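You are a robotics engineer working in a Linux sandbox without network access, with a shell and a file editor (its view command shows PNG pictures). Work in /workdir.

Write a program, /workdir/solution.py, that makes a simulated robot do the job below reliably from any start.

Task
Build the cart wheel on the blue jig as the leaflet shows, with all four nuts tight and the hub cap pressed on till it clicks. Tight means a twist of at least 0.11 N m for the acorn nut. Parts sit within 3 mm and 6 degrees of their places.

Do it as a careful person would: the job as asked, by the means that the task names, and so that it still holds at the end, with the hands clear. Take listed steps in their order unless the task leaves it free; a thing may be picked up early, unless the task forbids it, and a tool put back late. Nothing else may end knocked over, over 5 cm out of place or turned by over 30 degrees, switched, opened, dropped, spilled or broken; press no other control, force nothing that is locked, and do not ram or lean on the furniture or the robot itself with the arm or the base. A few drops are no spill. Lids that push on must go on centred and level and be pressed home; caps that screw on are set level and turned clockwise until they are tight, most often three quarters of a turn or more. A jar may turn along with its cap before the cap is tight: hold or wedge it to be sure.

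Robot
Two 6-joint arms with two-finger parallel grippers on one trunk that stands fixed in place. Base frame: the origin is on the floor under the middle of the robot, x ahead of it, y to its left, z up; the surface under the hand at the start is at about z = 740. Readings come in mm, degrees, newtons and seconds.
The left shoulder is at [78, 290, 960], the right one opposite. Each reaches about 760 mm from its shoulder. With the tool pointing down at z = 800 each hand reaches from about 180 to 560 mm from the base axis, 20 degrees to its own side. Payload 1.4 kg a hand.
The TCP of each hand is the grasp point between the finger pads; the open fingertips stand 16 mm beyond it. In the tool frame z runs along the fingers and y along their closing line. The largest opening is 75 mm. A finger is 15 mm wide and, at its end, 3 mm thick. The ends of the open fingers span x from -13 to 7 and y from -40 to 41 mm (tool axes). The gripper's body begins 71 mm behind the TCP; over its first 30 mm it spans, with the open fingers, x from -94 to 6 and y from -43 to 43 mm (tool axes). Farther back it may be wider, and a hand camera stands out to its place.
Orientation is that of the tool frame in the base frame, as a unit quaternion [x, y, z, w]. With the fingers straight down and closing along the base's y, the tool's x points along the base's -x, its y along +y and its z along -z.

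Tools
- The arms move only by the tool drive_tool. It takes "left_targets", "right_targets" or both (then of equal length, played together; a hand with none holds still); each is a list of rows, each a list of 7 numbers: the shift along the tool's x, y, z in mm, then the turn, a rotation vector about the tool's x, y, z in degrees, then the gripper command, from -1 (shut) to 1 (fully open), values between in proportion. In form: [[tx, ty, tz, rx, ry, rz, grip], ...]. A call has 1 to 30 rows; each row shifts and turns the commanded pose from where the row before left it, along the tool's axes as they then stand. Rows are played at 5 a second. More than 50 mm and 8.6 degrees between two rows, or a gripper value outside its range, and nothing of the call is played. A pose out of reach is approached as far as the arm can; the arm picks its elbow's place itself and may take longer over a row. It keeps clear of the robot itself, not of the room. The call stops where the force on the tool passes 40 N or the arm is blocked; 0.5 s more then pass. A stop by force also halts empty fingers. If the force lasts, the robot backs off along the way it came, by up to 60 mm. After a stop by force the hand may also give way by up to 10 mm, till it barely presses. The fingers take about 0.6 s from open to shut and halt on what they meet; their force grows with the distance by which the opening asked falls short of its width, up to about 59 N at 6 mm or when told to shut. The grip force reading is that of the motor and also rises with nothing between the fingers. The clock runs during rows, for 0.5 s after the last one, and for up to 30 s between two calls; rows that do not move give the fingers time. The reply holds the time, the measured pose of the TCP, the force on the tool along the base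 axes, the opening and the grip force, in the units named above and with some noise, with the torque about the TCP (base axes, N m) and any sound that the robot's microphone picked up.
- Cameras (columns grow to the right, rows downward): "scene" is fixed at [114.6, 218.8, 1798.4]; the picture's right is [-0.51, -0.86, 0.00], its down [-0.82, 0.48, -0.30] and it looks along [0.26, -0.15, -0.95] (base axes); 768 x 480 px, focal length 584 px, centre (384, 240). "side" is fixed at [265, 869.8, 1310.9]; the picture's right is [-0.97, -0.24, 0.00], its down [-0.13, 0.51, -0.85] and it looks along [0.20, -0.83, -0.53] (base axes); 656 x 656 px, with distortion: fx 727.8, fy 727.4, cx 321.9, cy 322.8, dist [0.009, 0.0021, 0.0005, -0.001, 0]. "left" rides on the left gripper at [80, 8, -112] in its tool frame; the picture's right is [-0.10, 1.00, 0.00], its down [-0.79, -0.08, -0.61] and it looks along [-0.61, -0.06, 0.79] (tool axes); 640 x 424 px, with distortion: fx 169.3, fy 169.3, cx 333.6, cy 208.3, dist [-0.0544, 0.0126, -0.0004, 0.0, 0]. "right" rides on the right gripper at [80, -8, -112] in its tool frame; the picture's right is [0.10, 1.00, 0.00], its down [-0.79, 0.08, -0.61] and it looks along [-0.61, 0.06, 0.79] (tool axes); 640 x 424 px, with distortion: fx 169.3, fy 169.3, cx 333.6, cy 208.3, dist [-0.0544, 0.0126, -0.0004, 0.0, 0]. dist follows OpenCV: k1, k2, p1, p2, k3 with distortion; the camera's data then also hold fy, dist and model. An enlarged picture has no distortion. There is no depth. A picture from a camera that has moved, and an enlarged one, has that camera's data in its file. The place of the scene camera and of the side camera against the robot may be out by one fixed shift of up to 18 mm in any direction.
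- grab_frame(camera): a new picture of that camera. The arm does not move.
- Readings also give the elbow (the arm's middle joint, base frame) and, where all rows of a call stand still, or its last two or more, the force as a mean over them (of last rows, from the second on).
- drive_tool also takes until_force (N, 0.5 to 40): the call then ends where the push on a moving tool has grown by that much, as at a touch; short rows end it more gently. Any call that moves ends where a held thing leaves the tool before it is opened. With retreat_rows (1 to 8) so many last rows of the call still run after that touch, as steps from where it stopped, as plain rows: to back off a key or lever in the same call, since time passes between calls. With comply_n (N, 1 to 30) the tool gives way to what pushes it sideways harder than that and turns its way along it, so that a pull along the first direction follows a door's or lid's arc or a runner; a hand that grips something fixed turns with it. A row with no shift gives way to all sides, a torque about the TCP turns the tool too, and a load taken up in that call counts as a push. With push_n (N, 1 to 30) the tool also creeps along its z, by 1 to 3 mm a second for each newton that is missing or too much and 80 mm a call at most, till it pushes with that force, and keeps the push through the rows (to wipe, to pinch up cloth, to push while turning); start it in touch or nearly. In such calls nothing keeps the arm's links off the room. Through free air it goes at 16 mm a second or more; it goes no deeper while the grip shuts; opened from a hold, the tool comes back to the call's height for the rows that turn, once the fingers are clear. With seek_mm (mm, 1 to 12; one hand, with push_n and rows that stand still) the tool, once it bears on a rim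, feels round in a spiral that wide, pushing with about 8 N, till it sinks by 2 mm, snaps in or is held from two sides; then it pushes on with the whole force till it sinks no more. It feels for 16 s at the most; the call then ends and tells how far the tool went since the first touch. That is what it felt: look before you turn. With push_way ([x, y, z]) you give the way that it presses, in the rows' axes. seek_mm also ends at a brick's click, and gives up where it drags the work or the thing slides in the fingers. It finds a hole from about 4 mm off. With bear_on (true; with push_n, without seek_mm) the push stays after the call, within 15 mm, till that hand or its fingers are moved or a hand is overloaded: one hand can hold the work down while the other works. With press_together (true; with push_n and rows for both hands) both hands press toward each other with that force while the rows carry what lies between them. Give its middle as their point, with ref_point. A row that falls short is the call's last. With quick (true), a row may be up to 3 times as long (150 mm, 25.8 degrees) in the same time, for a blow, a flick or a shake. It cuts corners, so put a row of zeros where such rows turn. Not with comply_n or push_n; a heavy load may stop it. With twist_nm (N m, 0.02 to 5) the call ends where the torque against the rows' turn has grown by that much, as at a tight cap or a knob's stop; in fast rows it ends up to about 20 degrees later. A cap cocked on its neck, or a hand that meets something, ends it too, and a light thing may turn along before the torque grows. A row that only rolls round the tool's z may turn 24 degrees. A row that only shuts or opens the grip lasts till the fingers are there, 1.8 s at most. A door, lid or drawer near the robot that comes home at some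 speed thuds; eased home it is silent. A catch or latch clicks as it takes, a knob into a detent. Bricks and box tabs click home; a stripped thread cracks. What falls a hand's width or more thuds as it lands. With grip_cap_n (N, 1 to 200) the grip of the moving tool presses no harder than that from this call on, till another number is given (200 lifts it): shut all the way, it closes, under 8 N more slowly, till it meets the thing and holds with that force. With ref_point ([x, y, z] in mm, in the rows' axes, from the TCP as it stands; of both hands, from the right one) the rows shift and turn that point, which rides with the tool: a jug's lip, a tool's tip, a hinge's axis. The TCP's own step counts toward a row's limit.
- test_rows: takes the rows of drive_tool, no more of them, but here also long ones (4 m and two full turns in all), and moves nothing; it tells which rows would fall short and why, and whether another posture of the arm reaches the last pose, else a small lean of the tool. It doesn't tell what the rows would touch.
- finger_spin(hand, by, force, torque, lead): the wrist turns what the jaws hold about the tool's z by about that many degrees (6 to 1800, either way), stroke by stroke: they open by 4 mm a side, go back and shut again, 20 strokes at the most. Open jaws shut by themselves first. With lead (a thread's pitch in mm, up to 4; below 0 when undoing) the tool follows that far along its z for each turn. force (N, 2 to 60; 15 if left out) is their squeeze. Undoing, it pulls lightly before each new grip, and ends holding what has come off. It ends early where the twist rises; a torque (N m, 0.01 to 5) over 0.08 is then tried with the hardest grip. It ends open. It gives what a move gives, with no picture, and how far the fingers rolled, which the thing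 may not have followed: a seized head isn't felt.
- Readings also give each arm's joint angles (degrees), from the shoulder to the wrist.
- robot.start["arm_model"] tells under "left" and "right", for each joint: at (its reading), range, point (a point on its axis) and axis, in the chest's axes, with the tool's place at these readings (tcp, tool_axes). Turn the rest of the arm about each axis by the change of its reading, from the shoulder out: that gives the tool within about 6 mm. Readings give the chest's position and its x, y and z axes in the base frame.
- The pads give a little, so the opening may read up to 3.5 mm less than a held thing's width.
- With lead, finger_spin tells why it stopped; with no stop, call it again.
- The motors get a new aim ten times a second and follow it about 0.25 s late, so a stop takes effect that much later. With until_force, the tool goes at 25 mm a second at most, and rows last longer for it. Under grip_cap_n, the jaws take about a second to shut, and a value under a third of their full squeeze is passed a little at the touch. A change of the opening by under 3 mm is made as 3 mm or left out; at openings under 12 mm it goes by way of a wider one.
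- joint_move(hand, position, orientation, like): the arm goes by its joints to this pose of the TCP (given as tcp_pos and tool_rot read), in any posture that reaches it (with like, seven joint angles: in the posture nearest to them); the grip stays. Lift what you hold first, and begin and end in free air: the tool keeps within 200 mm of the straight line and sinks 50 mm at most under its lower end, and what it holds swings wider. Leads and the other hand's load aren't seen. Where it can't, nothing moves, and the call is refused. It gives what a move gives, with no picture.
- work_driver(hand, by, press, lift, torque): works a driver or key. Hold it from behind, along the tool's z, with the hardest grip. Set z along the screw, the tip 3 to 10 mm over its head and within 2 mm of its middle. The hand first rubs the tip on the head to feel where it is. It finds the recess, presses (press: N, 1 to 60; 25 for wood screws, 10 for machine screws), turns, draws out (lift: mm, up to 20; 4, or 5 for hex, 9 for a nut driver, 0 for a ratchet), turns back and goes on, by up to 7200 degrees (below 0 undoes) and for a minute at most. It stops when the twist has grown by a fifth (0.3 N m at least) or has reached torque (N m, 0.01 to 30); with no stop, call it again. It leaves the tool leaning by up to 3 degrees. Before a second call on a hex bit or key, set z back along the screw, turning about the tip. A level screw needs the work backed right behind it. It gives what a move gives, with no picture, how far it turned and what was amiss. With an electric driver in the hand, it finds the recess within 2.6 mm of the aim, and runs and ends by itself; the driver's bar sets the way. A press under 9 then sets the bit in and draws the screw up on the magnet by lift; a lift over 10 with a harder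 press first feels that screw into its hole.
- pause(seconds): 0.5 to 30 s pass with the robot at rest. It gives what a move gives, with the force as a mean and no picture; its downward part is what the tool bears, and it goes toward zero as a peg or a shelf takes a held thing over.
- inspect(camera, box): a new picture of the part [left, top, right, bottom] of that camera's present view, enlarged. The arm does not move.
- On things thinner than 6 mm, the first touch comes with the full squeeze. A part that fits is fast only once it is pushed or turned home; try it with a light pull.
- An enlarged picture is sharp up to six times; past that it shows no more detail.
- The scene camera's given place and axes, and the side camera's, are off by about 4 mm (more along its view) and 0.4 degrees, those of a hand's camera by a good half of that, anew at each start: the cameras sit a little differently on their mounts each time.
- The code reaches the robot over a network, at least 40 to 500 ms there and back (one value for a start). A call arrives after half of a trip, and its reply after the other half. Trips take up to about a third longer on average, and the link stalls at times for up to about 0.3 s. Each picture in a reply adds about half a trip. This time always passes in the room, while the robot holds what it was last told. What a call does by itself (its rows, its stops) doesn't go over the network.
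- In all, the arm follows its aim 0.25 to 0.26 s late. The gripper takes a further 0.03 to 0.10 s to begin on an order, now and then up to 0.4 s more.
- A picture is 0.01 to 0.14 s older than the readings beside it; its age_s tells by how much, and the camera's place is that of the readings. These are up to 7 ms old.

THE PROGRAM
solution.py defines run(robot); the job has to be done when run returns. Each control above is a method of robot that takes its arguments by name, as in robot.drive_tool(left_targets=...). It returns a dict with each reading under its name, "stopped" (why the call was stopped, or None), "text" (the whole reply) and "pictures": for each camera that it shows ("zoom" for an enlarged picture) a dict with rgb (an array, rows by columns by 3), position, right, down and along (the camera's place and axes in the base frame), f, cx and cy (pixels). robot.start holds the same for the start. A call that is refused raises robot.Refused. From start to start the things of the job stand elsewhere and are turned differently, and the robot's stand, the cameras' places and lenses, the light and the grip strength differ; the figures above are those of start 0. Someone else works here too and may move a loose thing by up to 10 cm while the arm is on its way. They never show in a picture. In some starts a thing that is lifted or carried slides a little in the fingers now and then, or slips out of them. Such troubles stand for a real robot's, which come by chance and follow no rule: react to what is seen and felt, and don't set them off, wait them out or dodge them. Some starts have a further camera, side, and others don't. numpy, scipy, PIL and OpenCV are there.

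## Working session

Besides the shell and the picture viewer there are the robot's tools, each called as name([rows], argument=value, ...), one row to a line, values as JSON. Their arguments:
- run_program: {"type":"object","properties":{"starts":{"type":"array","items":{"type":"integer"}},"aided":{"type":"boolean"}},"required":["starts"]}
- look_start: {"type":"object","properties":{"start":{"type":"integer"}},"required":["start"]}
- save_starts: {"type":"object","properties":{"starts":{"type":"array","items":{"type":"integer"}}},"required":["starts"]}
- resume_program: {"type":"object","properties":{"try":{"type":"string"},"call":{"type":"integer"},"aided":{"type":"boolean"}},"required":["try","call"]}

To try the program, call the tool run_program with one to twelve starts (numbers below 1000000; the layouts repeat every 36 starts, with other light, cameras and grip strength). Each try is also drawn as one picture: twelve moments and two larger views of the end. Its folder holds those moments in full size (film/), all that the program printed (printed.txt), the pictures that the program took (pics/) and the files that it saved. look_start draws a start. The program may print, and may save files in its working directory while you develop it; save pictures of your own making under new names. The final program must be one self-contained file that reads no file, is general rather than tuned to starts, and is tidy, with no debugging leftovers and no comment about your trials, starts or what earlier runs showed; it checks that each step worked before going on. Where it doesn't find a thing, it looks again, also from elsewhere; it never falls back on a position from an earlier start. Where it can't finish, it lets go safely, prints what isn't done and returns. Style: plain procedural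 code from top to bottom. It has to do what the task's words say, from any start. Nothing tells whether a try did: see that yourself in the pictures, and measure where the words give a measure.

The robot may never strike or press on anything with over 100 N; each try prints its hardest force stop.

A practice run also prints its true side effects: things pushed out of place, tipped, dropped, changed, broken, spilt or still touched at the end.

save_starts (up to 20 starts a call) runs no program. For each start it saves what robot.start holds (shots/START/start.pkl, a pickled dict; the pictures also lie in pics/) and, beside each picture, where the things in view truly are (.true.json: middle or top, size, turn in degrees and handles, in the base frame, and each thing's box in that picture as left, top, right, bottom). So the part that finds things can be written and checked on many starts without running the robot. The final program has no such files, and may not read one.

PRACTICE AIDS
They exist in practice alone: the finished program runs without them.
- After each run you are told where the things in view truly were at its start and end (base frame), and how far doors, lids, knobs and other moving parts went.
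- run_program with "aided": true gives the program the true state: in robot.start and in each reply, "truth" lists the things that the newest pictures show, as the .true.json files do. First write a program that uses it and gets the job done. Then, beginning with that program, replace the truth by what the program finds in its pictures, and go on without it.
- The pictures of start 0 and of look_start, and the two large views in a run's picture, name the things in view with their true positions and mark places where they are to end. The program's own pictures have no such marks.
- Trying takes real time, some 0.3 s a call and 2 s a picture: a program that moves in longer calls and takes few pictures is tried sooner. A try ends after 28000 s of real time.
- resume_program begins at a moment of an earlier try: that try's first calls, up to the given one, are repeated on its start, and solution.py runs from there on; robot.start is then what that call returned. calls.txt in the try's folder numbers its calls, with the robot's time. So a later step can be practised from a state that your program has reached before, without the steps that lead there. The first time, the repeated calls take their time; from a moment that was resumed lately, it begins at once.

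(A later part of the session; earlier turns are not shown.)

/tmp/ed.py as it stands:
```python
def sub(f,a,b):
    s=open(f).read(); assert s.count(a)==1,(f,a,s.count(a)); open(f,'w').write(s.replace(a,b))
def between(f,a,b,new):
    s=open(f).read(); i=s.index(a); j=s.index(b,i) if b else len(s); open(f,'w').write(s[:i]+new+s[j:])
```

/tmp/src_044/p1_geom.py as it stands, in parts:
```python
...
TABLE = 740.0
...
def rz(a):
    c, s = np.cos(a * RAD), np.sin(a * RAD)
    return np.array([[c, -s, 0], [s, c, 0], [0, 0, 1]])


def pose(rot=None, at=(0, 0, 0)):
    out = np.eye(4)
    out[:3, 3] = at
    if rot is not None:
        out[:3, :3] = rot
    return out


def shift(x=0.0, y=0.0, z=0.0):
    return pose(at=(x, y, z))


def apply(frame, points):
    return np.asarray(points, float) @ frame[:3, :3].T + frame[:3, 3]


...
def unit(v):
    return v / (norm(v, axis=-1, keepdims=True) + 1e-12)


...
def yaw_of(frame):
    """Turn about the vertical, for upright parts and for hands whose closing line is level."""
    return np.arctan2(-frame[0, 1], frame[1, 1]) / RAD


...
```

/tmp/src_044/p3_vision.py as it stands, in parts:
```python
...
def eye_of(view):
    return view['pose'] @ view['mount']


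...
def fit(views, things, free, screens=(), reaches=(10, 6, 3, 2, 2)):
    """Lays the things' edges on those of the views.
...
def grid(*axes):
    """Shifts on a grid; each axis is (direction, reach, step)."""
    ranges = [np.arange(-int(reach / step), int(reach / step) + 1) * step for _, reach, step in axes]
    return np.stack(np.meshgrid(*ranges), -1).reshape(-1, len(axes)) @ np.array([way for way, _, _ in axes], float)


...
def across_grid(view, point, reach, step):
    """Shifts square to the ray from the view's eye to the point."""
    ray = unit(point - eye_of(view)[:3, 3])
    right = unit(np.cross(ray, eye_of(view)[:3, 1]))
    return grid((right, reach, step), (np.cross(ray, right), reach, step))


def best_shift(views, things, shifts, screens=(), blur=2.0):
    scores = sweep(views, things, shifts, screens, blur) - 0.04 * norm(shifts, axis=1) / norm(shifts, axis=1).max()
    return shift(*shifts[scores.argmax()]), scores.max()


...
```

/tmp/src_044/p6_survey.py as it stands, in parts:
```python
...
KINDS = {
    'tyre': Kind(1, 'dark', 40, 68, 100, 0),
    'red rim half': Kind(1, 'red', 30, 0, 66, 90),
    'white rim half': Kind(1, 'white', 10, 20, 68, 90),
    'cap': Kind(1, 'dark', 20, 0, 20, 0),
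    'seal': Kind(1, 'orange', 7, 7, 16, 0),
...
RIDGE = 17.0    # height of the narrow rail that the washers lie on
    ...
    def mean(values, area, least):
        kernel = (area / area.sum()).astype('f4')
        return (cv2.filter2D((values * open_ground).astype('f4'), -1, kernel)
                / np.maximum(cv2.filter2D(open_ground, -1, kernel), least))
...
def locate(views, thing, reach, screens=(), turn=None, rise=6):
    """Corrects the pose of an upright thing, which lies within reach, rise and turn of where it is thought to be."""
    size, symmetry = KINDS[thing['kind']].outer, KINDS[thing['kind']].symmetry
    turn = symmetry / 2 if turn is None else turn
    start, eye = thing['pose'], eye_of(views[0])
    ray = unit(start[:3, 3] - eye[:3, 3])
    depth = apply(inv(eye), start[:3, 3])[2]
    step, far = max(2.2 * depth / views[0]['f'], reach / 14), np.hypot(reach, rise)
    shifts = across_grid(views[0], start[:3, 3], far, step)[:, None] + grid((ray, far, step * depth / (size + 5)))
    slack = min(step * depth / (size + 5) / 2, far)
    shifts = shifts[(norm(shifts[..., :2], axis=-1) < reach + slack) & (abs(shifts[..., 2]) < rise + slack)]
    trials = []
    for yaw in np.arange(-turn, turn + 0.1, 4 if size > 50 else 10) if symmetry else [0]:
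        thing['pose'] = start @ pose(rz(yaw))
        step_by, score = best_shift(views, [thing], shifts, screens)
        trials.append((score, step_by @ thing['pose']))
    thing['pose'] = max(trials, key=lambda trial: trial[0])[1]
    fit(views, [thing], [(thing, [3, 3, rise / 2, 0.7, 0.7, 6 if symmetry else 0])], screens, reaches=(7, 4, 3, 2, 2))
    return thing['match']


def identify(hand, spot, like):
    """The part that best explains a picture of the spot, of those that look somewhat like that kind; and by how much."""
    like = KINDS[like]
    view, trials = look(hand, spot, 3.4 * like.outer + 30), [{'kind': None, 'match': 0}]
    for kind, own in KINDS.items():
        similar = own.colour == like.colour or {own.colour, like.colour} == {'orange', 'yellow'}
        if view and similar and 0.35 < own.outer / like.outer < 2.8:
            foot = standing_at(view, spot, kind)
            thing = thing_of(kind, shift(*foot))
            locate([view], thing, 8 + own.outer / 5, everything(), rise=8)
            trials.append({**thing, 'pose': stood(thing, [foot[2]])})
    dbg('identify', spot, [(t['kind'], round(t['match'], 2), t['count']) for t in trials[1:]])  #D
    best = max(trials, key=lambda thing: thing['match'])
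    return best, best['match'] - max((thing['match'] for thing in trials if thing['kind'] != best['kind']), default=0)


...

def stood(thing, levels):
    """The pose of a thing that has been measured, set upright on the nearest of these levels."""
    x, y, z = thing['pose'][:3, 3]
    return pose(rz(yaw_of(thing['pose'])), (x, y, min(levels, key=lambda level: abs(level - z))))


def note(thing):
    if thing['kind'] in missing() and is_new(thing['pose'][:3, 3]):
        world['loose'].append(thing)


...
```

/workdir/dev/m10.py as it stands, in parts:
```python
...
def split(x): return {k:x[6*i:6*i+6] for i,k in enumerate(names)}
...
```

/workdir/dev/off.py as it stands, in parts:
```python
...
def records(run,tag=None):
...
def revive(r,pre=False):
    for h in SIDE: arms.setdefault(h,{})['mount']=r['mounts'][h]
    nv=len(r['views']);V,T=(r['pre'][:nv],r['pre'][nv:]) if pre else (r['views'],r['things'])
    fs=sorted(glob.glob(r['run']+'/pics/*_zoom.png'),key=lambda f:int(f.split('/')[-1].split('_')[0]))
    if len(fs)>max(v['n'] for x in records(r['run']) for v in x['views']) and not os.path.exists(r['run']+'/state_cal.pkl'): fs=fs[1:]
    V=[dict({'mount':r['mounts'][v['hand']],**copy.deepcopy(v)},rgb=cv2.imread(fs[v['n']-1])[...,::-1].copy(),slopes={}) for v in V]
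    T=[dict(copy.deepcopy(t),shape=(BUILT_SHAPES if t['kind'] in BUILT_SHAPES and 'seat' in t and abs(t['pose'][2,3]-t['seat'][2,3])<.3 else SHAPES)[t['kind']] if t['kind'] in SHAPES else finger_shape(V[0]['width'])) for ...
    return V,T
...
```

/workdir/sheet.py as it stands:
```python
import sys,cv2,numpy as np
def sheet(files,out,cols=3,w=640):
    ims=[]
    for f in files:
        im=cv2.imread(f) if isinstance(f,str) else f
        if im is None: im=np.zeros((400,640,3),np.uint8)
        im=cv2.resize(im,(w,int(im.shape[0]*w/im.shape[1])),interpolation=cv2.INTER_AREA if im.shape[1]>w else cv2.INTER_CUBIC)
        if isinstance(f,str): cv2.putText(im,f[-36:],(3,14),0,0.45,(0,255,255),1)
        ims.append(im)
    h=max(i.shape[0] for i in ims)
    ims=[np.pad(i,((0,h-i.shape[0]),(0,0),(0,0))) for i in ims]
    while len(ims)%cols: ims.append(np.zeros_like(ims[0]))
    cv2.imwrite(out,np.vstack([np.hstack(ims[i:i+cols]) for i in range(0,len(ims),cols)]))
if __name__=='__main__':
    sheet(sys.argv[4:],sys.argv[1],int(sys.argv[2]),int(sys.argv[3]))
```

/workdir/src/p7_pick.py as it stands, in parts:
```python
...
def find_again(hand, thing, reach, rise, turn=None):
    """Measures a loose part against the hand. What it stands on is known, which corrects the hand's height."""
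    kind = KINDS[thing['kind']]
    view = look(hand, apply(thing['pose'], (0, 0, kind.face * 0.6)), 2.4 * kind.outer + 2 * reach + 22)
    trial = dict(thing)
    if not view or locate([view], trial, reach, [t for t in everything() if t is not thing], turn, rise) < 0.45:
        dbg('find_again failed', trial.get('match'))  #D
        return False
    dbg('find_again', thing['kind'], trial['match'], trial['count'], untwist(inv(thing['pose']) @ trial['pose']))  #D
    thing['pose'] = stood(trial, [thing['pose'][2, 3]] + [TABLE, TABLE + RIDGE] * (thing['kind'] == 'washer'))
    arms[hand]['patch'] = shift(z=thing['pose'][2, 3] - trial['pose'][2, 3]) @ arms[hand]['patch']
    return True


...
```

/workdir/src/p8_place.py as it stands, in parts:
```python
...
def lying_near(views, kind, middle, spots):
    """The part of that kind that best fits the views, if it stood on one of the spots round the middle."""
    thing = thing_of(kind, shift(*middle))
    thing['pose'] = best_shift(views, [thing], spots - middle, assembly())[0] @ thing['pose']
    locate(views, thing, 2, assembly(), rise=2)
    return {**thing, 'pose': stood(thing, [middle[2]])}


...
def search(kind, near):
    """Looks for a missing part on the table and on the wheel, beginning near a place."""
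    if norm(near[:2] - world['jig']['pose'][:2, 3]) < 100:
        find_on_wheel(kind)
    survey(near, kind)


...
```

```bash
cd /workdir; for s in 0 18 4 14; do echo "== $s"; W=150 ./lg 045_start$s | grep -E "RAIL|grasp washer|find_again|HELD|FAILED|>>" | head -26 | sed 's/np.str_//' | cut -c1-130; done
```

```text
== 0
[87|99s] RAIL -2.52
[87|99s] grasp washer ((-3.796116920156083), 'left', (-62.52018210191255), 36, 0)
[89|104s] find_again washer 0.89 70 [1.7 -2.26 -7.9 0.16 0.31 -0.]
[89|104s] grasp washer ((-3.791310342938286), 'left', (-62.52018210191255), 36, 0)
[94|110s] find_again washer 0.91 78 [-0.1 -0.19 -0.2 0.02 0.47 0.]
[96|111s] find_again washer 0.92 78 [-0.35 -0.21 -0.63 0. 0.51 -0.]
[107|124s] HELD 0.95 [2.4 0.02 15.5] 17.00
[116|136s] grasp washer ((-3.89208118884544), 'left', (-62.52018210191255), 36, 0)
[118|139s] find_again washer 0.85 72 [-1.96 -1.92 -9.81 0.25 0.35 -0.]
[118|139s] grasp washer ((-6.2061757206789245), 'left', (-70), 42, 0)
[121|142s] find_again washer 0.85 66 [1.3 0.46 1.11 -0.17 0.43 0.]
[126|147s] find_again washer 0.89 71 [-0.27 0.06 0.33 -0.17 0.66 0.]
[129|150s] find_again washer 0.82 69 [-0.02 -0.44 -0.23 -0.01 0.74 -0.]
[134|156s] HELD 0.96 [0.61 0.05 15.94] 17.00
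[143|168s] grasp washer ((-4.082689204574418), 'left', (-62.52018210191255), 36, 0)
[145|172s] find_again washer 0.89 71 [-2.43 -3.28 -12.48 -0.49 0. -0.]
[145|172s] grasp washer ((-5.776706498536485), 'left', (-65), 36, 0)
[149|176s] find_again washer 0.91 81 [0.16 0.26 4.3 -0.23 0.52 -0.]
[153|179s] find_again washer 0.91 81 [-1.78 0.73 -0.73 -0.16 0.59 -0.]
[156|182s] find_again washer 0.93 80 [0.14 0.49 0.43 -0.06 0.63 -0.]
[161|188s] find_again washer 0.91 79 [0.04 0.27 -0.07 -0.02 0.6 0.]
[164|192s] find_again washer 0.97 77 [-0.38 -0.81 0.01 -0. 0.65 -0.]
[169|198s] HELD 0.90 [-0.24 0.05 14.37] 17.00
[178|210s] grasp washer ((-3.9822127230957625), 'left', (57.47981789808745), 36, 0)
[181|219s] find_again washer 0.84 72 [-3.51 1. -7.45 0.24 0.45 0.]
[181|219s] grasp washer ((-3.7972808671056253), 'left', (57.47981789808745), 36, 0)
== 18
[80|93s] RAIL 11.22
[80|93s] grasp washer ((-3.0555507438318914), 'left', (-53.77546627174161), 36, 0)
[82|104s] find_again washer 0.86 67 [6.29 -4.79 -12.11 -0.25 0.06 0.]
[82|104s] grasp washer ((-6.368473273367651), 'left', (-40), 30, 0)
[84|107s] find_again washer 0.91 78 [-2.13 -1.8 -0.12 0.22 0.75 -0.]
[86|109s] find_again washer 0.86 79 [-0.74 0.1 -1.91 0.34 0.74 -0.]
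[94|118s] find_again washer 0.92 81 [0.66 0.94 1.64 0.4 0.95 -0.]
[99|124s] HELD 0.87 [0.76 -0.01 14.26] 16.90
[108|138s] grasp washer ((-3.1176365937461954), 'left', (-48.77546627174161), 30, 0)
[110|142s] find_again washer 0.87 68 [-7.62 -9.32 -15.44 -0.22 -0.02 -0.]
[110|142s] grasp washer ((-4.270721242526442), 'left', (-35), 30, 0)
[115|147s] find_again washer 0.92 78 [2.21 1.91 4.72 -0.02 0.31 -0.]
[119|151s] find_again washer 0.93 78 [-0.03 0.5 0.91 0.13 0.39 -0.]
[127|160s] find_again washer 0.92 80 [-0.49 0.05 -0.49 0.1 0.44 -0.]
[132|166s] HELD 0.88 [-2.36 -0.01 16.11] 16.90
[140|179s] grasp washer ((-2.8093938854235367), 'left', (-53.77546627174161), 30, 0)
[142|182s] find_again failed 0.31
[142|182s] FAILED
[142|182s] grasp washer ((-2.8745259835575085), 'left', (-58.77546627174161), 30, 0)
[144|186s] find_again washer 0.83 65 [-6.54 -3.37 -26.89 0.11 0.2 0.]
[144|186s] grasp washer ((-4.719519435238733), 'left', (-45), 30, 0)
[147|190s] find_again washer 0.84 76 [1.76 -2.7 -0.53 -0.07 0.39 0.]
[152|195s] find_again washer 0.82 80 [0.29 0.42 0.45 -0.1 0.51 -0.]
[160|204s] find_again washer 0.79 79 [0.34 -0.68 -2.11 -0.18 0.28 -0.]
[168|212s] find_again washer 0.85 79 [-0.87 0.41 -0.13 -0.11 0.61 0.]
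[176|221s] find_again washer 0.81 80 [1.31 -1.01 -1.33 -0.19 0.28 -0.]
== 4
[107|149s] RAIL 19.01
[107|149s] grasp washer ((-2.807364124768079), 'left', (-45.99343487647076), 36, 0)
[109|154s] find_again washer 0.87 64 [4.22 -6.57 -7.98 -0.35 -0.28 0.]
[109|154s] grasp washer ((-2.7926541817569825), 'left', (-45.99343487647076), 36, 0)
[112|157s] find_again washer 0.92 75 [-1.13 1.57 1.57 0.06 0.33 0.]
[114|159s] find_again washer 0.94 73 [-0.08 -0.05 -1.63 0.1 0.35 0.]
[125|172s] HELD 0.81 [-1.42 -0.02 17.03] 16.90
[130|181s] grasp washer ((-2.484720683446414), 'left', (-50.99343487647076), 30, 0)
[132|184s] find_again washer 0.88 65 [1.08 -5.11 -11.99 -0.36 -0.1 -0.]
[132|184s] grasp washer ((-4.354726550418843), 'left', (-40), 30, 0)
[135|188s] find_again washer 0.94 74 [0.18 -0.36 4.25 0. 0.32 -0.]
[139|191s] find_again washer 0.88 77 [0.11 0.78 1.07 0.05 0.39 0.]
[144|196s] find_again washer 0.95 78 [-0.68 0.14 -1.22 0.08 0.47 -0.]
[149|203s] HELD 0.92 [3.16 -0.01 17.87] 16.90
[158|216s] grasp washer ((-2.394434140775844), 'left', (-50.99343487647076), 24, 0)
[160|219s] find_again washer 0.84 66 [1.51 -4.34 -9.57 -0.36 -0.26 0.]
[160|219s] grasp washer ((-4.235347085900218), 'left', (-40), 24, 0)
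[162|221s] find_again washer 0.89 76 [-1.17 -0.43 1.36 -0.02 0.25 -0.]
[164|223s] find_again washer 0.91 80 [0.46 0.12 0.42 -0.01 0.25 -0.]
[166|225s] find_again washer 0.90 79 [-0.54 0.4 0.24 0.11 0.25 -0.]
[170|230s] find_again washer 0.94 78 [-0.1 0.74 -0.63 0.13 0.24 0.]
[175|236s] HELD 0.97 [1.99 0.04 19.3] 16.80
[180|245s] grasp washer ((-2.467899610632275), 'left', (-50.99343487647076), 24, 0)
[182|248s] find_again washer 0.89 66 [0.55 -5.12 -10. -0.4 -0.19 -0.]
[182|248s] grasp washer ((-4.283393088564579), 'left', (-40), 24, 0)
[184|250s] find_again washer 0.86 76 [0.22 0.37 2.35 -0.05 0.21 -0.]
== 14
[91|116s] RAIL -14.27
[91|116s] grasp washer ((-3.6043365857484657), 'left', (50.72917506174454), 36, 0)
[93|121s] find_again washer 0.89 73 [0.69 -1.59 -6.28 -0.1 0.33 0.]
[93|121s] grasp washer ((-3.607438488852777), 'left', (50.72917506174454), 36, 0)
[97|126s] find_again washer 0.85 78 [0.64 0.06 0.32 0.21 0.47 0.]
[101|130s] find_again washer 0.88 76 [0.67 0.07 -0.38 0.03 0.58 0.]
[107|138s] HELD 0.87 [2.26 -0.05 17.57] 16.80
[113|148s] grasp washer ((-3.508822500634735), 'left', (50.72917506174454), 36, 0)
[115|151s] find_again washer 0.82 74 [-1.94 -1.36 -6.78 0.1 0.32 -0.]
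[115|151s] grasp washer ((-3.5045980123624485), 'left', (50.72917506174454), 36, 0)
[118|155s] find_again washer 0.87 76 [1.12 0.83 1.27 0.19 0.32 0.]
[120|157s] find_again washer 0.89 76 [0.34 -0.24 -0.72 0.21 0.63 -0.]
[131|170s] HELD 0.89 [2.82 -0.01 19.55] 16.80
[140|184s] grasp washer ((-3.4106229692794816), 'left', (50.72917506174454), 36, 0)
[142|187s] find_again washer 0.81 74 [-0.22 -1.96 -7.4 0.08 0.35 0.]
[142|187s] grasp washer ((-3.415315314400554), 'left', (50.72917506174454), 36, 0)
[146|192s] find_again washer 0.89 76 [1.76 1.15 1.71 0.27 0.29 0.]
[149|194s] find_again washer 0.88 76 [-1.01 -0.11 -1.52 0.15 0.6 -0.]
[160|208s] HELD 0.90 [-0.4 -0.06 19.68] 16.80
[167|219s] grasp washer ((-3.562659507246762), 'left', (45.72917506174454), 36, 0)
[169|223s] find_again failed 0.43
[169|223s] FAILED
[169|223s] grasp washer ((-3.723103121254664), 'left', (50.72917506174454), 36, 0)
[171|228s] find_again failed 0.40
[171|228s] FAILED
[171|228s] grasp washer ((-3.510760072719714), 'left', (50.72917506174454), 36, 0)
```

```bash
cd /workdir; cat > /tmp/z.py <<'EOF'
import sys,re,glob,numpy as np,collections
D=collections.defaultdict(list)
for d in sorted(glob.glob(f'runs/{sys.argv[1]}*')):
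    L=[l.replace('np.float64','').replace('np.int64','') for l in open(d+'/log.txt')]; row=[]
    for i,l in enumerate(L[:-2]):
        if '] grasp ' in l and 'find_again' in L[i+1] and '] grasp ' in L[i+2] and 'failed' not in L[i+1]:
            k=re.search(r'grasp ([a-z ]+) \(',l).group(1); v=[float(x) for x in re.findall(r'-?\d+\.\d*',L[i+1].split('[')[2])]
            D[k].append(v[2])
            if k=='washer': row.append(round(v[2]))
    print(d,row)
for k,v in D.items(): print(k,len(v),np.mean(v).round(1),np.std(v).round(1))
EOF
python /tmp/z.py 044
```

```text
runs/044_start0 [-1, -2, -2, -2, 21, 21]
runs/044_start10 [-8]
runs/044_start11 [-6, -1, -2, -4, -4]
runs/044_start13 [-11, -8, -1, -1, -6, -4, -2]
runs/044_start14 [-3, -3, -3, -4]
runs/044_start16 [-6, -5, -1, -3, -3, -1, 0]
runs/044_start17 [-2, -3, -4, 0, -1, -3]
runs/044_start18 [-6, -1, -3, -1]
runs/044_start19 [-4, -4, -2, -1, -6, -1]
runs/044_start2 [-6, -1, -1, -3, -2, -3]
runs/044_start4 [-4, -14, -3, -3]
runs/044_start9 [-2, -3, 0, 0, -12, -1, -1]
bolt 48 0.2 1.1
lower bearing 13 -1.7 0.8
spacer 12 -0.8 1.5
red rim half 12 -2.4 0.6
upper bearing 12 -2.3 1.1
tyre 13 -2.4 0.8
white rim half 13 -4.3 1.4
washer 63 -2.5 5.0
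nut 17 -1.6 1.0
seal 4 -0.7 0.8
cap 4 -2.7 0.8
```

```bash
cd /workdir; cat dev/fits.py dev/pics.py; C=3 W=520 python dev/pics.py 045_start14 93 169 171 ; cp v/a.png v/c.png; C=3 W=520 python dev/pics.py 045_start18 82 142 144; python -c "
import cv2,numpy as np
cv2.imwrite('v/d.png',np.vstack([cv2.imread('v/c.png'),cv2.imread('v/a.png')]))"
```

```text
# fits.py run id id ... : draws the views of those fits (negative = from the end)
exec(open('dev/off.py').read())
R=records(sys.argv[1],'fit');ims=[];k=float(os.environ.get('K',1))
for a in sys.argv[2:]:
    pre=a.endswith('p');i=int(a.rstrip('p'));r=R[i] if i<0 else [r for r in R if r['id']==i][0]
    V,T=revive(r,pre)
    for v in V: ims.append(draw(v,[] if os.environ.get('RAW') else T[:r['n']],V,T[r['n']:],k=k,gamma=float(os.environ.get('G',1)))[::-1,::-1].copy());cv2.putText(ims[-1],f"{r['id']} {v['hand']}",(3,16),0,.55,(0,255,255),1)
sheet(ims,'v/a.png',int(os.environ.get('C',2)),int(os.environ.get('W',640)))
# pics.py run call call ... : the pictures taken at (or first after) those calls
exec(open('dev/off.py').read())
run='runs/'+sys.argv[1];R=records(run,'fit');ims=[]
for c in map(int,sys.argv[2:]):
    rs=[r for r in R if r['call']>=c];r=[x for x in rs if x['call']==rs[0]['call']][-1]
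    V,T=revive(r)
    for v in V: ims.append(draw(v,[] if os.environ.get('RAW') else T[:r['n']],V,T[r['n']:],gamma=float(os.environ.get('G',1)))[::-1,::-1].copy());cv2.putText(ims[-1],f"{r['call']} {v['hand']}",(3,16),0,.55,(0,255,255),1)
sheet(ims,'v/a.png',int(os.environ.get('C',3)),int(os.environ.get('W',480)))
```

View /workdir/v/d.png

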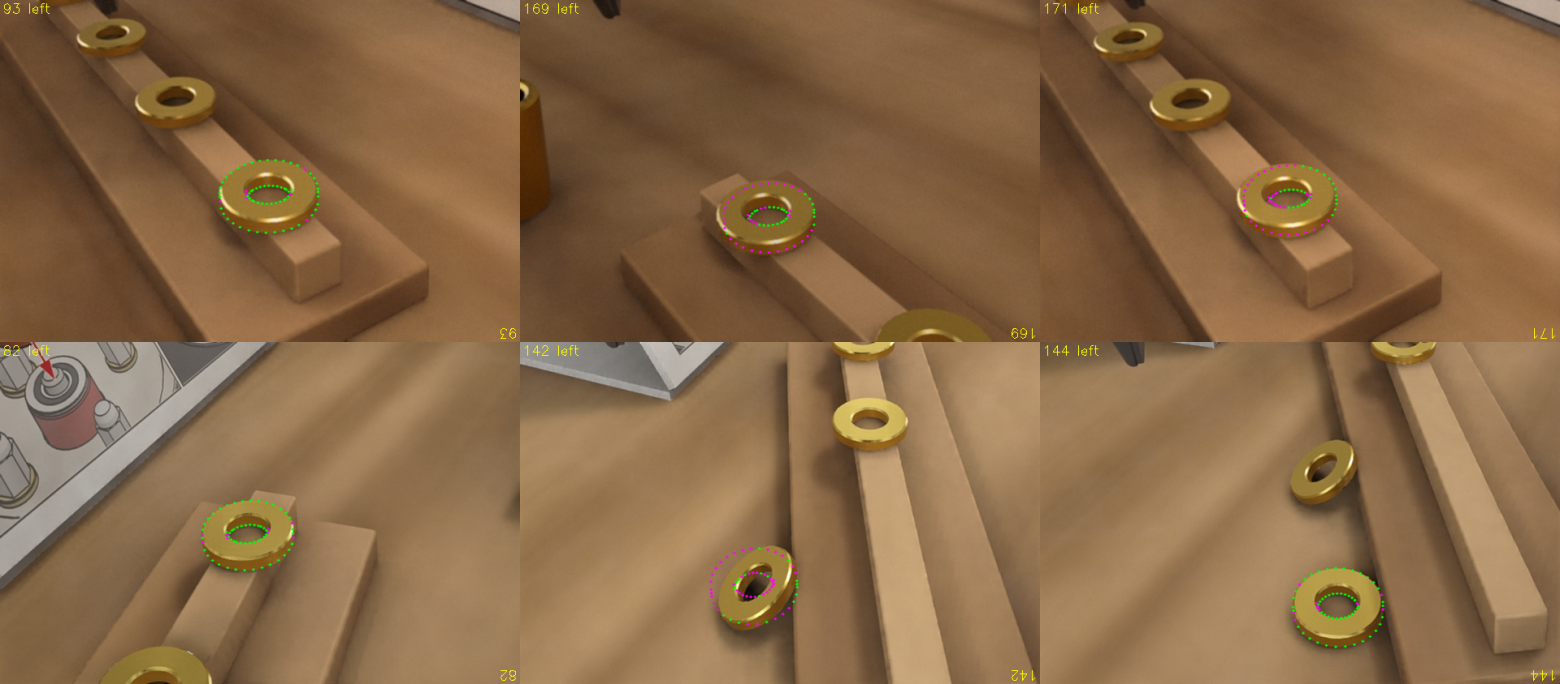

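```bash
cd /workdir; cat > /tmp/l.py <<'EOF'
exec(open('dev/off.py').read())
import re
old=locate
def new(views, thing, reach, screens=(), turn=None, rise=6):
    size, symmetry = KINDS[thing['kind']].outer, KINDS[thing['kind']].symmetry
    turn = symmetry / 2 if turn is None else turn
    start, eye = thing['pose'], eye_of(views[0])
    ray = unit(start[:3, 3] - eye[:3, 3])
    depth = apply(inv(eye), start[:3, 3])[2]
    pixel = depth / views[0]['f']
    step, far = max(2.2 * pixel, reach / N), np.hypot(reach, rise)
    shifts = across_grid(views[0], start[:3, 3], far, step)[:, None] + grid((ray, far, step * depth / (size + 5)))
    slack = min(step * depth / (size + 5) / 2, far)
    shifts = shifts[(norm(shifts[..., :2], axis=-1) < reach + slack) & (abs(shifts[..., 2]) < rise + slack)]
    trials = []
    for yaw in np.arange(-turn, turn + 0.1, 4 if size > 50 else 10) if symmetry else [0]:
        thing['pose'] = start @ pose(rz(yaw))
        step_by, score = best_shift(views, [thing], shifts, screens)
        trials.append((score, step_by @ thing['pose']))
    thing['pose'] = max(trials, key=lambda trial: trial[0])[1]
    fit(views, [thing], [(thing, [3, 3, rise / 2, 0.7, 0.7, 6 if symmetry else 0])], screens, reaches=(7, 4, 3, 2, 2))
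    return thing['match']
for run in sorted(glob.glob('runs/045*')):
    L=open(run+'/log.txt').read().split('\n'); R=records(run,'fit')
    for i,l in enumerate(L[:-1]):
        if 'grasp washer' in l and 'find_again' in L[i+1] and 'find_again' not in L[i-1]:
            c=int(L[i+1][1:].split('|')[0]); r=[x for x in R if x['call']==c][0]
            V,T=revive(r,True); t=T[0]
            res=[]
            rs=np.random.RandomState(c)
            p=t['pose']@shift(*rs.uniform(-8,8,2),7)
            for mode in range(3):
                u=dict(t,pose=p.copy()); N=14 if mode<2 else 28; t0=time.time()
                new(V,u,20,T[1:],None,21)
                if mode==1: new(V,u,3,T[1:],None,8)
                res.append(f"{u['match']:.2f} {(u['pose'][:3,3]-t['pose'][:3,3]).round(1)} {time.time()-t0:.1f}s")
            print(run[-7:],c,*res,sep=' | ')
EOF
python /tmp/l.py | awk 'NR%1==0' | cut -c1-150 | head -64
```

```text
_start0 | 89 | 0.89 [ 2.4 -4.5 -4.3] 0.1s | 0.91 [ 2.6 -5.2 -4.8] 0.1s | 0.93 [ 2.7 -5.4 -5. ] 0.2s
_start0 | 118 | 0.83 [ 1.7 -4.4 -3.5] 0.1s | 0.86 [ 2.2 -5.5 -4.4] 0.1s | 0.92 [ 2.3 -5.8 -4.6] 0.2s
_start0 | 145 | 0.80 [-2.   4.3  3.4] 0.1s | 0.92 [-2.3  5.4  4.3] 0.1s | 0.95 [-2.9  6.7  5.4] 0.2s
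_start0 | 181 | 0.84 [ 2.2  3.2 -2.7] 0.1s | 0.86 [ 2.   2.9 -2.4] 0.1s | 0.84 [ 2.2  3.2 -2.7] 0.2s
_start0 | 202 | 0.19 [-0.3 -3.5  8.1] 0.1s | 0.23 [-1.1 -2.6  6.2] 0.1s | 0.23 [  4.9 -17.3  -2.8] 0.2s
_start0 | 204 | 0.87 [-3.7  0.7  3.4] 0.1s | 0.87 [-4.   0.8  3.7] 0.1s | 0.88 [-4.3  0.8  4. ] 0.2s
_start0 | 230 | 0.93 [ 9.5 -0.4 -7.4] 0.1s | 0.93 [ 9.4 -0.4 -7.2] 0.1s | 0.93 [ 9.6 -0.4 -7.4] 0.3s
_start0 | 250 | 0.86 [-5.4 -6.8  7. ] 0.1s | 0.87 [-5.6 -6.9  7.2] 0.1s | 0.86 [-5.4 -6.8  7. ] 0.2s
_start0 | 273 | 0.89 [-4.7 -0.2  4.1] 0.1s | 0.91 [-4.6 -0.2  4. ] 0.1s | 0.92 [-4.  -0.2  3.6] 0.2s
_start0 | 294 | 0.90 [ -3.3 -31.5   6.3] 0.1s | 0.90 [ -3.3 -31.6   6.3] 0.1s | 0.88 [-3.   7.4  6. ] 0.2s
_start0 | 319 | 0.85 [-1.2  0.3  1.3] 0.1s | 0.92 [-1.7  0.3  1.6] 0.1s | 0.92 [-2.7  0.3  2.3] 0.2s
start11 | 184 | 0.90 [ 1.8 -5.4 -3.7] 0.1s | 0.91 [ 1.7 -5.  -3.4] 0.1s | 0.91 [ 1.8 -5.4 -3.7] 0.2s
start11 | 204 | 0.92 [ 2.2 -4.7 -3.8] 0.1s | 0.91 [ 2.4 -5.2 -4.1] 0.1s | 0.91 [ 2.5 -5.6 -4.4] 0.2s
start11 | 225 | 0.94 [ 3.1 -5.8 -4.4] 0.1s | 0.95 [ 2.9 -5.4 -4.1] 0.1s | 0.94 [ 3.1 -5.8 -4.4] 0.2s
start11 | 249 | 0.89 [-2.6  5.9  4.6] 0.1s | 0.89 [-2.6  6.1  4.7] 0.1s | 0.89 [-2.6  5.9  4.6] 0.2s
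start11 | 274 | 0.38 [-2.2  3.9  3.2] 0.1s | 0.36 [-1.7  4.   3.8] 0.1s | 0.35 [-1.8  4.2  3.3] 0.2s
start11 | 276 | 0.24 [-3.4  4.5  5.4] 0.1s | 0.29 [-2.8  1.6  2.6] 0.1s | 0.31 [ 1.2 -5.8 -3.9] 0.2s
start11 | 278 | 0.53 [  4.6 -13.4  -9.4] 0.1s | 0.94 [ 2.2 -5.9 -4.5] 0.1s | 0.93 [ 2.  -5.3 -4.1] 0.2s
start11 | 304 | 0.89 [-4.9  1.3  4. ] 0.1s | 0.89 [-5.   1.3  4.1] 0.1s | 0.91 [-4.9  1.3  4. ] 0.2s
start11 | 328 | 0.86 [ 2.4 -4.3 -3.7] 0.1s | 0.93 [ 1.9 -2.7 -2.6] 0.1s | 0.93 [ 1.7 -2.4 -2.4] 0.2s
start11 | 355 | 0.90 [ 0.4 -2.2 -1.6] 0.1s | 0.93 [ 0.7 -2.8 -2. ] 0.1s | 0.93 [ 0.7 -3.  -2.2] 0.2s
start14 | 93 | 0.89 [ 2.   1.5 -1.4] 0.1s | 0.91 [ 2.3  1.7 -1.7] 0.1s | 0.92 [ 2.6  2.1 -2.1] 0.2s
start14 | 115 | 0.79 [ 0.8  0.9 -0.5] 0.1s | 0.82 [ 1.1  1.2 -0.9] 0.1s | 0.83 [ 1.5  1.6 -1.3] 0.2s
start14 | 142 | 0.79 [ 2.   1.8 -1.6] 0.1s | 0.82 [ 2.2  2.1 -1.9] 0.1s | 0.79 [ 2.   1.9 -1.6] 0.2s
start14 | 169 | 0.85 [-9.3 -7.3  9.2] 0.1s | 0.85 [-9.1 -7.1  9. ] 0.1s | 0.85 [-9.3 -7.3  9.2] 0.2s
start14 | 171 | 0.87 [-7.9 -7.8  8.7] 0.1s | 0.88 [-7.8 -7.7  8.6] 0.1s | 0.87 [-7.  -6.8  7.7] 0.2s
start14 | 173 | 0.80 [ 2.8  3.4 -2.6] 0.1s | 0.81 [ 2.3  2.9 -2.2] 0.1s | 0.86 [ 1.5  1.9 -1.2] 0.2s
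start14 | 196 | 0.82 [-8.2 -9.9  9.5] 0.1s | 0.82 [-8.1 -9.7  9.3] 0.1s | 0.82 [-7.3 -8.9  8.5] 0.2s
start14 | 198 | 0.34 [ 8.1  9.2 -8.6] 0.1s | 0.86 [ 3.4  4.  -3.7] 0.1s | 0.89 [ 1.7  2.2 -1.9] 0.2s
start16 | 108 | 0.79 [ 5.8 -8.3 -4.6] 0.1s | 0.93 [ 4.6 -6.1 -3.6] 0.1s | 0.93 [ 2.9 -3.8 -2.5] 0.2s
start16 | 137 | 0.88 [ 3.8 -5.8 -2.7] 0.1s | 0.88 [ 3.8 -5.8 -2.7] 0.1s | 0.88 [ 3.8 -5.8 -2.7] 0.2s
start16 | 166 | 0.85 [-4.3  7.1  3.1] 0.1s | 0.85 [-4.5  7.4  3.2] 0.1s | 0.85 [-4.4  7.2  3.1] 0.2s
start16 | 198 | 0.87 [-4.8  8.   3.5] 0.1s | 0.86 [-5.1  8.6  3.8] 0.1s | 0.87 [-4.8  8.   3.5] 0.2s
start16 | 229 | 0.47 [  9.8 -10.1  -5.7] 0.1s | 0.76 [ 5.7 -6.  -3.5] 0.1s | 0.78 [ 3.4 -3.6 -2.3] 0.2s
start16 | 258 | 0.79 [-10.6 -23.2   6.7] 0.1s | 0.82 [-10.4 -23.7   6.5] 0.1s | 0.81 [-9.4 13.6  6.4] 0.2s
start16 | 262 | 0.90 [-3.3  1.3  1.3] 0.1s | 0.88 [-3.4  1.3  1.3] 0.1s | 0.85 [-0.7  0.6  0.3] 0.2s
start16 | 291 | 0.92 [ 3.9  0.2 -1.9] 0.1s | 0.92 [ 3.8  0.2 -1.8] 0.1s | 0.92 [ 3.9  0.2 -1.9] 0.3s
start16 | 322 | 0.91 [-2.   3.6  1.8] 0.1s | 0.93 [-2.5  4.3  2.1] 0.1s | 0.94 [-2.7  4.5  2.2] 0.2s
start16 | 350 | 0.85 [-8.  12.4  6.2] 0.1s | 0.85 [-7.6 11.9  6. ] 0.1s | 0.89 [-7.2 11.3  5.7] 0.2s
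start16 | 352 | 0.66 [-1.   1.9  0.9] 0.1s | 0.87 [-4.1  6.1  2.9] 0.1s | 0.85 [-6.   9.1  4.2] 0.2s
start18 | 82 | 0.94 [-1.8  3.6  3.4] 0.1s | 0.94 [-1.7  3.5  3.2] 0.1s | 0.94 [-1.8  3.6  3.4] 0.2s
start18 | 110 | 0.93 [-2.3  4.3  5.1] 0.1s | 0.93 [-2.3  4.3  5.1] 0.1s | 0.93 [-2.3  4.3  5.1] 0.2s
start18 | 142 | 0.18 [  4.1  -5.2 -15.1] 0.1s | 0.41 [  6.9  -7.4 -11.8] 0.1s | 0.34 [  9.9 -11.9 -17.8] 0.2s
start18 | 144 | 0.80 [ 1.2 -2.6 -2.9] 0.1s | 0.82 [ 1.1 -2.5 -2.8] 0.1s | 0.85 [ 0.3 -0.3 -0.3] 0.2s
start18 | 194 | 0.94 [ 2.5 -0.5 -1.2] 0.1s | 0.94 [ 2.2 -0.4 -1. ] 0.1s | 0.94 [ 2.5 -0.5 -1.2] 0.2s
start18 | 223 | 0.35 [ 8.6 -8.3 -7.2] 0.1s | 0.24 [ 12.9  -7.6 -11.7] 0.1s | 0.29 [ 16.3 -11.  -12.4] 0.1s
start18 | 225 | 0.95 [-17.   -1.7  10.7] 0.1s | 0.96 [-16.7  -1.7  10.5] 0.1s | 0.90 [-15.4  -1.6   9.6] 0.2s
_start4 | 109 | 0.88 [-3.2  4.3  3.5] 0.1s | 0.89 [-3.5  4.6  3.9] 0.1s | 0.91 [-4.3  5.7  4.9] 0.2s
_start4 | 132 | 0.82 [ 10.3 -30.6   6.7] 0.1s | 0.82 [ 10.8 -31.5   6. ] 0.1s | 0.95 [-3.   5.6  5.4] 0.2s
_start4 | 160 | 0.80 [-5.2  7.6  8.8] 0.1s | 0.87 [-4.2  6.2  7. ] 0.1s | 0.92 [-3.8  5.7  6.4] 0.2s
_start4 | 182 | 0.90 [-3.8  5.9  8.3] 0.1s | 0.92 [-3.2  5.2  7.4] 0.1s | 0.94 [-3.   4.8  6.9] 0.2s
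_start4 | 200 | 0.92 [ 1.8 -1.6 -1.5] 0.1s | 0.92 [ 1.9 -1.6 -1.5] 0.1s | 0.92 [ 1.8 -1.6 -1.5] 0.2s
_start4 | 221 | 0.89 [-4.1  0.2  3.2] 0.1s | 0.89 [-4.3  0.1  3.4] 0.1s | 0.89 [-4.1  0.2  3.2] 0.2s
_start4 | 242 | 0.88 [-3.3  1.5  2.7] 0.1s | 0.87 [-3.5  1.6  2.9] 0.1s | 0.88 [-3.4  1.5  2.7] 0.2s
_start4 | 262 | 0.89 [-3.7  0.6  2.9] 0.1s | 0.90 [-3.7  0.6  2.9] 0.1s | 0.89 [-3.7  0.6  2.9] 0.2s
_start4 | 293 | 0.94 [ 3.  -3.6 -4. ] 0.1s | 0.93 [ 2.4 -3.  -3.4] 0.1s | 0.94 [ 2.2 -2.8 -3.2] 0.2s
_start4 | 320 | 0.87 [-3.4  0.6  3.7] 0.1s | 0.88 [-3.6  0.6  3.9] 0.1s | 0.92 [-4.3  0.7  4.5] 0.2s
_start4 | 344 | 0.90 [ 8.6 -1.8 -8.1] 0.1s | 0.91 [ 8.8 -1.9 -8.3] 0.1s | 0.89 [ 9.6 -2.  -9. ] 0.2s
```

```bash
cd /workdir; python - <<'EOF'
exec(open('/tmp/ed.py').read())
sub('src/p6_survey.py',"reach / 14), np.hypot(reach, rise)","reach / 28), np.hypot(reach, rise)")
sub('src/p6_survey.py',"screens, reaches=(7, 4, 3, 2, 2))\n    return thing['match']","screens, reaches=(7, 4, 3, 3, 2, 2))\n    return thing['match']")
between('src/p6_survey.py',"def stood(thing, levels):","def note(",'''def stood(thing, level):
    """The pose of a thing that has been measured, set upright on that level."""
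    return pose(rz(yaw_of(thing['pose'])), (*thing['pose'][:2, 3], level))


''')
sub('src/p6_survey.py',"stood(thing, [foot[2]])","stood(thing, foot[2])")
sub('src/p8_place.py',"stood(thing, [middle[2]])","stood(thing, middle[2])")
sub('src/p7_pick.py',"stood(trial, [thing['pose'][2, 3]] + [TABLE, TABLE + RIDGE] * (thing['kind'] == 'washer'))","stood(trial, thing['pose'][2, 3])")
EOF
for d in runs/0[34]*; do grep -H -E "slipped out|TROUBLE" $d/printed.txt 2>/dev/null | grep -v purpose | cut -c6-100; done | grep slipped; grep -H -E "SLIP|left the tool|heard" runs/04[24]*/log.txt | grep -v -E "snap|click" | sed 's/  */ /g' | cut -c6-170
```

```text
042_start10/printed.txt:the upper bearing has slipped out of the fingers
042_start13/printed.txt:the washer has slipped out of the fingers
042_start4/printed.txt:the washer has slipped out of the fingers
044_start0/printed.txt:the washer has slipped out of the fingers
044_start10/printed.txt:the white rim half has slipped out of the fingers
044_start11/printed.txt:the washer has slipped out of the fingers
044_start16/printed.txt:the tyre has slipped out of the fingers
044_start17/printed.txt:the washer has slipped out of the fingers
044_start17/printed.txt:the washer has slipped out of the fingers
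044_start2/printed.txt:the washer has slipped out of the fingers
044_start4/printed.txt:the washer has slipped out of the fingers
042_start10/log.txt:[388|623s] >> stopped in row 6 (left hand): the held thing left the tool; the commanded pose is now the measured one
042_start10/log.txt:[388|623s] SLIP [441.89 449.84 766.05]
042_start13/log.txt:[519|759s] >> stopped in row 3 (left hand): the held thing left the tool; the commanded pose is now the measured one
042_start13/log.txt:[519|759s] SLIP [629.95 191.24 814.73]
042_start4/log.txt:[594|795s] >> stopped in row 7 (left hand): the held thing left the tool; the commanded pose is now the measured one
042_start4/log.txt:[594|795s] SLIP [528.25 16.74 795.53]
042_start4/log.txt:[792|1072s] >> stopped in row 3 (left hand): the held thing left the tool; the commanded pose is now the measured one
044_start0/log.txt:[600|696s] >> stopped in row 4 (left hand): the held thing left the tool; the commanded pose is now the measured one
044_start0/log.txt:[600|696s] SLIP [615.14 208.35 777.67]
044_start10/log.txt:[580|920s] >> stopped in row 15 (right hand): the held thing left the tool; the commanded pose is now the measured one
044_start10/log.txt:[580|920s] SLIP [518.75 29.65 855.11]
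044_start11/log.txt:[717|1038s] >> stopped in row 9 (left hand): the held thing left the tool; the commanded pose is now the measured one
044_start11/log.txt:[717|1038s] SLIP [601.66 133.89 843.9 ]
044_start16/log.txt:[538|664s] >> stopped in row 5 (left hand): the held thing left the tool; the commanded pose is now the measured one
044_start16/log.txt:[538|664s] SLIP [449.03 267.72 858.34]
044_start16/log.txt:[714|864s] >> stopped in row 1 (left hand): the held thing left the tool; the commanded pose is now the measured one
044_start16/log.txt:[787|974s] SLIP [464.93 30.48 827.64]
044_start17/log.txt:[599|703s] >> stopped in row 6 (left hand): the held thing left the tool; the commanded pose is now the measured one
044_start17/log.txt:[599|703s] SLIP [539.76 23.39 793.99]
044_start17/log.txt:[649|765s] SLIP [469.77 43.68 824.44]
044_start17/log.txt:[670|794s] >> stopped in row 5 (right hand): the held thing left the tool; the commanded pose is now the measured one
044_start17/log.txt:[670|794s] SLIP [466.47 42.71 814.81]
044_start2/log.txt:[647|1004s] >> stopped in row 4 (left hand): the held thing left the tool; the commanded pose is now the measured one
044_start2/log.txt:[647|1004s] SLIP [617.63 187.35 776.87]
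044_start4/log.txt:[670|828s] >> stopped in row 3 (left hand): the held thing left the tool; the commanded pose is now the measured one
044_start4/log.txt:[670|828s] SLIP [601.42 173.6 765.64]
```

```bash
cd /workdir; W=200 ./lg 044_start16 | grep -n -E ">>" | head -20; echo; W=200 ./lg 044_start10 | awk '/STEP 9 /,0' | head -40
```

```text
322:[517|639s] >> stopped in row 8 (left hand): the force on the tool passed its limit at 57 N (the readings are from after the stop); the commanded pose is now the measured one
336:[538|664s] >> stopped in row 5 (left hand): the held thing left the tool; the commanded pose is now the measured one
441:[714|864s] >> stopped in row 1 (left hand): the held thing left the tool; the commanded pose is now the measured one

[562|883s] STEP 9 ('white rim half', (0, 0))
[562|883s] grasp white rim half ((-6.716099090868392), 'right', (-20), 0, -1)
[564|891s] find_again white rim half 0.94 333 [-0.38 -0.61 -5.61 0.12 0.63 -0.43]
[564|891s] grasp white rim half ((-6.746360190775302), 'right', (-20), 0, -1)
[568|896s] find_again white rim half 0.94 342 [1.43 0.75 0.83 0.07 0.4 0.12]
[572|901s] find_again white rim half 0.94 344 [0.21 -0.25 0.52 0.03 0.45 -0.06]
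[574|905s] at grasp [-0.68 0.52 -4.69 0.02 0.55 0.32]
[576|909s] closed 7.60 [-0.77 -0.28 -2.98 -0.24 0.46 -0.38] [-9. 0.4 2.5]
[578|911s] in hand 6.80 0.37 313 [-0. 0. 0. 0. -0. -0.] [-1.1 0.4 -4.]
[580|920s] >> stopped in row 15 (right hand): the held thing left the tool; the commanded pose is now the measured one
[580|920s] SLIP [518.75 29.65 855.11]
[584|925s] sight 361 [('tyr', 0.92, 187), ('whi', 0.4, 260)] [-4.39 -0.31 -73.76 -2.59 0.42 -3.08] [-0.57 -1.39 -1.51] [1.04 -1.69 0.7]
[584|925s] RESTS white rim half [-0.09 -0.56 -2.94 -0.53 -0.1 0.17] 0.40
[588|934s] identify [563.96 -127.24 750.] [('white rim half', 0.18, 165)]
[592|945s] identify [560.56 -123.53 750.] [('white rim half', 0.25, 211)]
[596|956s] identify [564.09 -138.87 750.] [('white rim half', 0.19, 269)]
[600|966s] identify [563.52 -122.59 750.] [('white rim half', 0.19, 276)]
[608|984s] identify [552.08 -111.39 750.] [('white rim half', 0.18, 224)]
[613|993s] identify [568.54 -116.41 750.] [('white rim half', 0.19, 314)]
[616|997s] identify [564.12 -115.13 750.] [('white rim half', 0.18, 246)]
[627|1016s] identify [556.24 -134.17 750.] [('white rim half', 0.17, 203)]
[636|1032s] identify [562.9 -128.41 750.] [('white rim half', 0.19, 160)]
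[640|1044s] identify [561.28 -122.79 750.] [('white rim half', 0.23, 211)]
[644|1055s] identify [563.47 -137.22 750.] [('white rim half', 0.18, 225)]
[648|1065s] identify [564.81 -123.19 750.] [('white rim half', 0.16, 262)]
[656|1083s] identify [553.68 -112.64 750.] [('white rim half', 0.18, 222)]
[661|1092s] identify [568.63 -117.19 750.] [('white rim half', 0.19, 312)]
[664|1096s] identify [564.8 -114.58 750.] [('white rim half', 0.17, 277)]
[675|1114s] identify [553.36 -132.74 750.] [('white rim half', 0.2, 198)]
[684|1131s] identify [562.86 -128.86 750.] [('white rim half', 0.16, 151)]
[688|1143s] identify [560.04 -122.31 750.] [('white rim half', 0.2, 213)]
[692|1154s] identify [563.52 -139.84 750.] [('white rim half', 0.2, 224)]
[696|1164s] identify [564.77 -123.8 750.] [('white rim half', 0.19, 273)]
[704|1182s] identify [554.4 -112.68 750.] [('white rim half', 0.24, 225)]
[709|1190s] identify [567.86 -117.28 750.] [('white rim half', 0.17, 311)]
[712|1194s] identify [562.99 -114.64 750.] [('white rim half', 0.19, 284)]
[723|1213s] identify [555.44 -132.12 750.] [('white rim half', 0.23, 198)]
[732|1230s] identify [561.8 -126.39 750.] [('white rim half', 0.24, 218)]
[736|1242s] identify [561.05 -122.31 750.] [('white rim half', 0.21, 214)]
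[740|1253s] identify [563.04 -139.11 750.] [('white rim half', 0.18, 224)]
```

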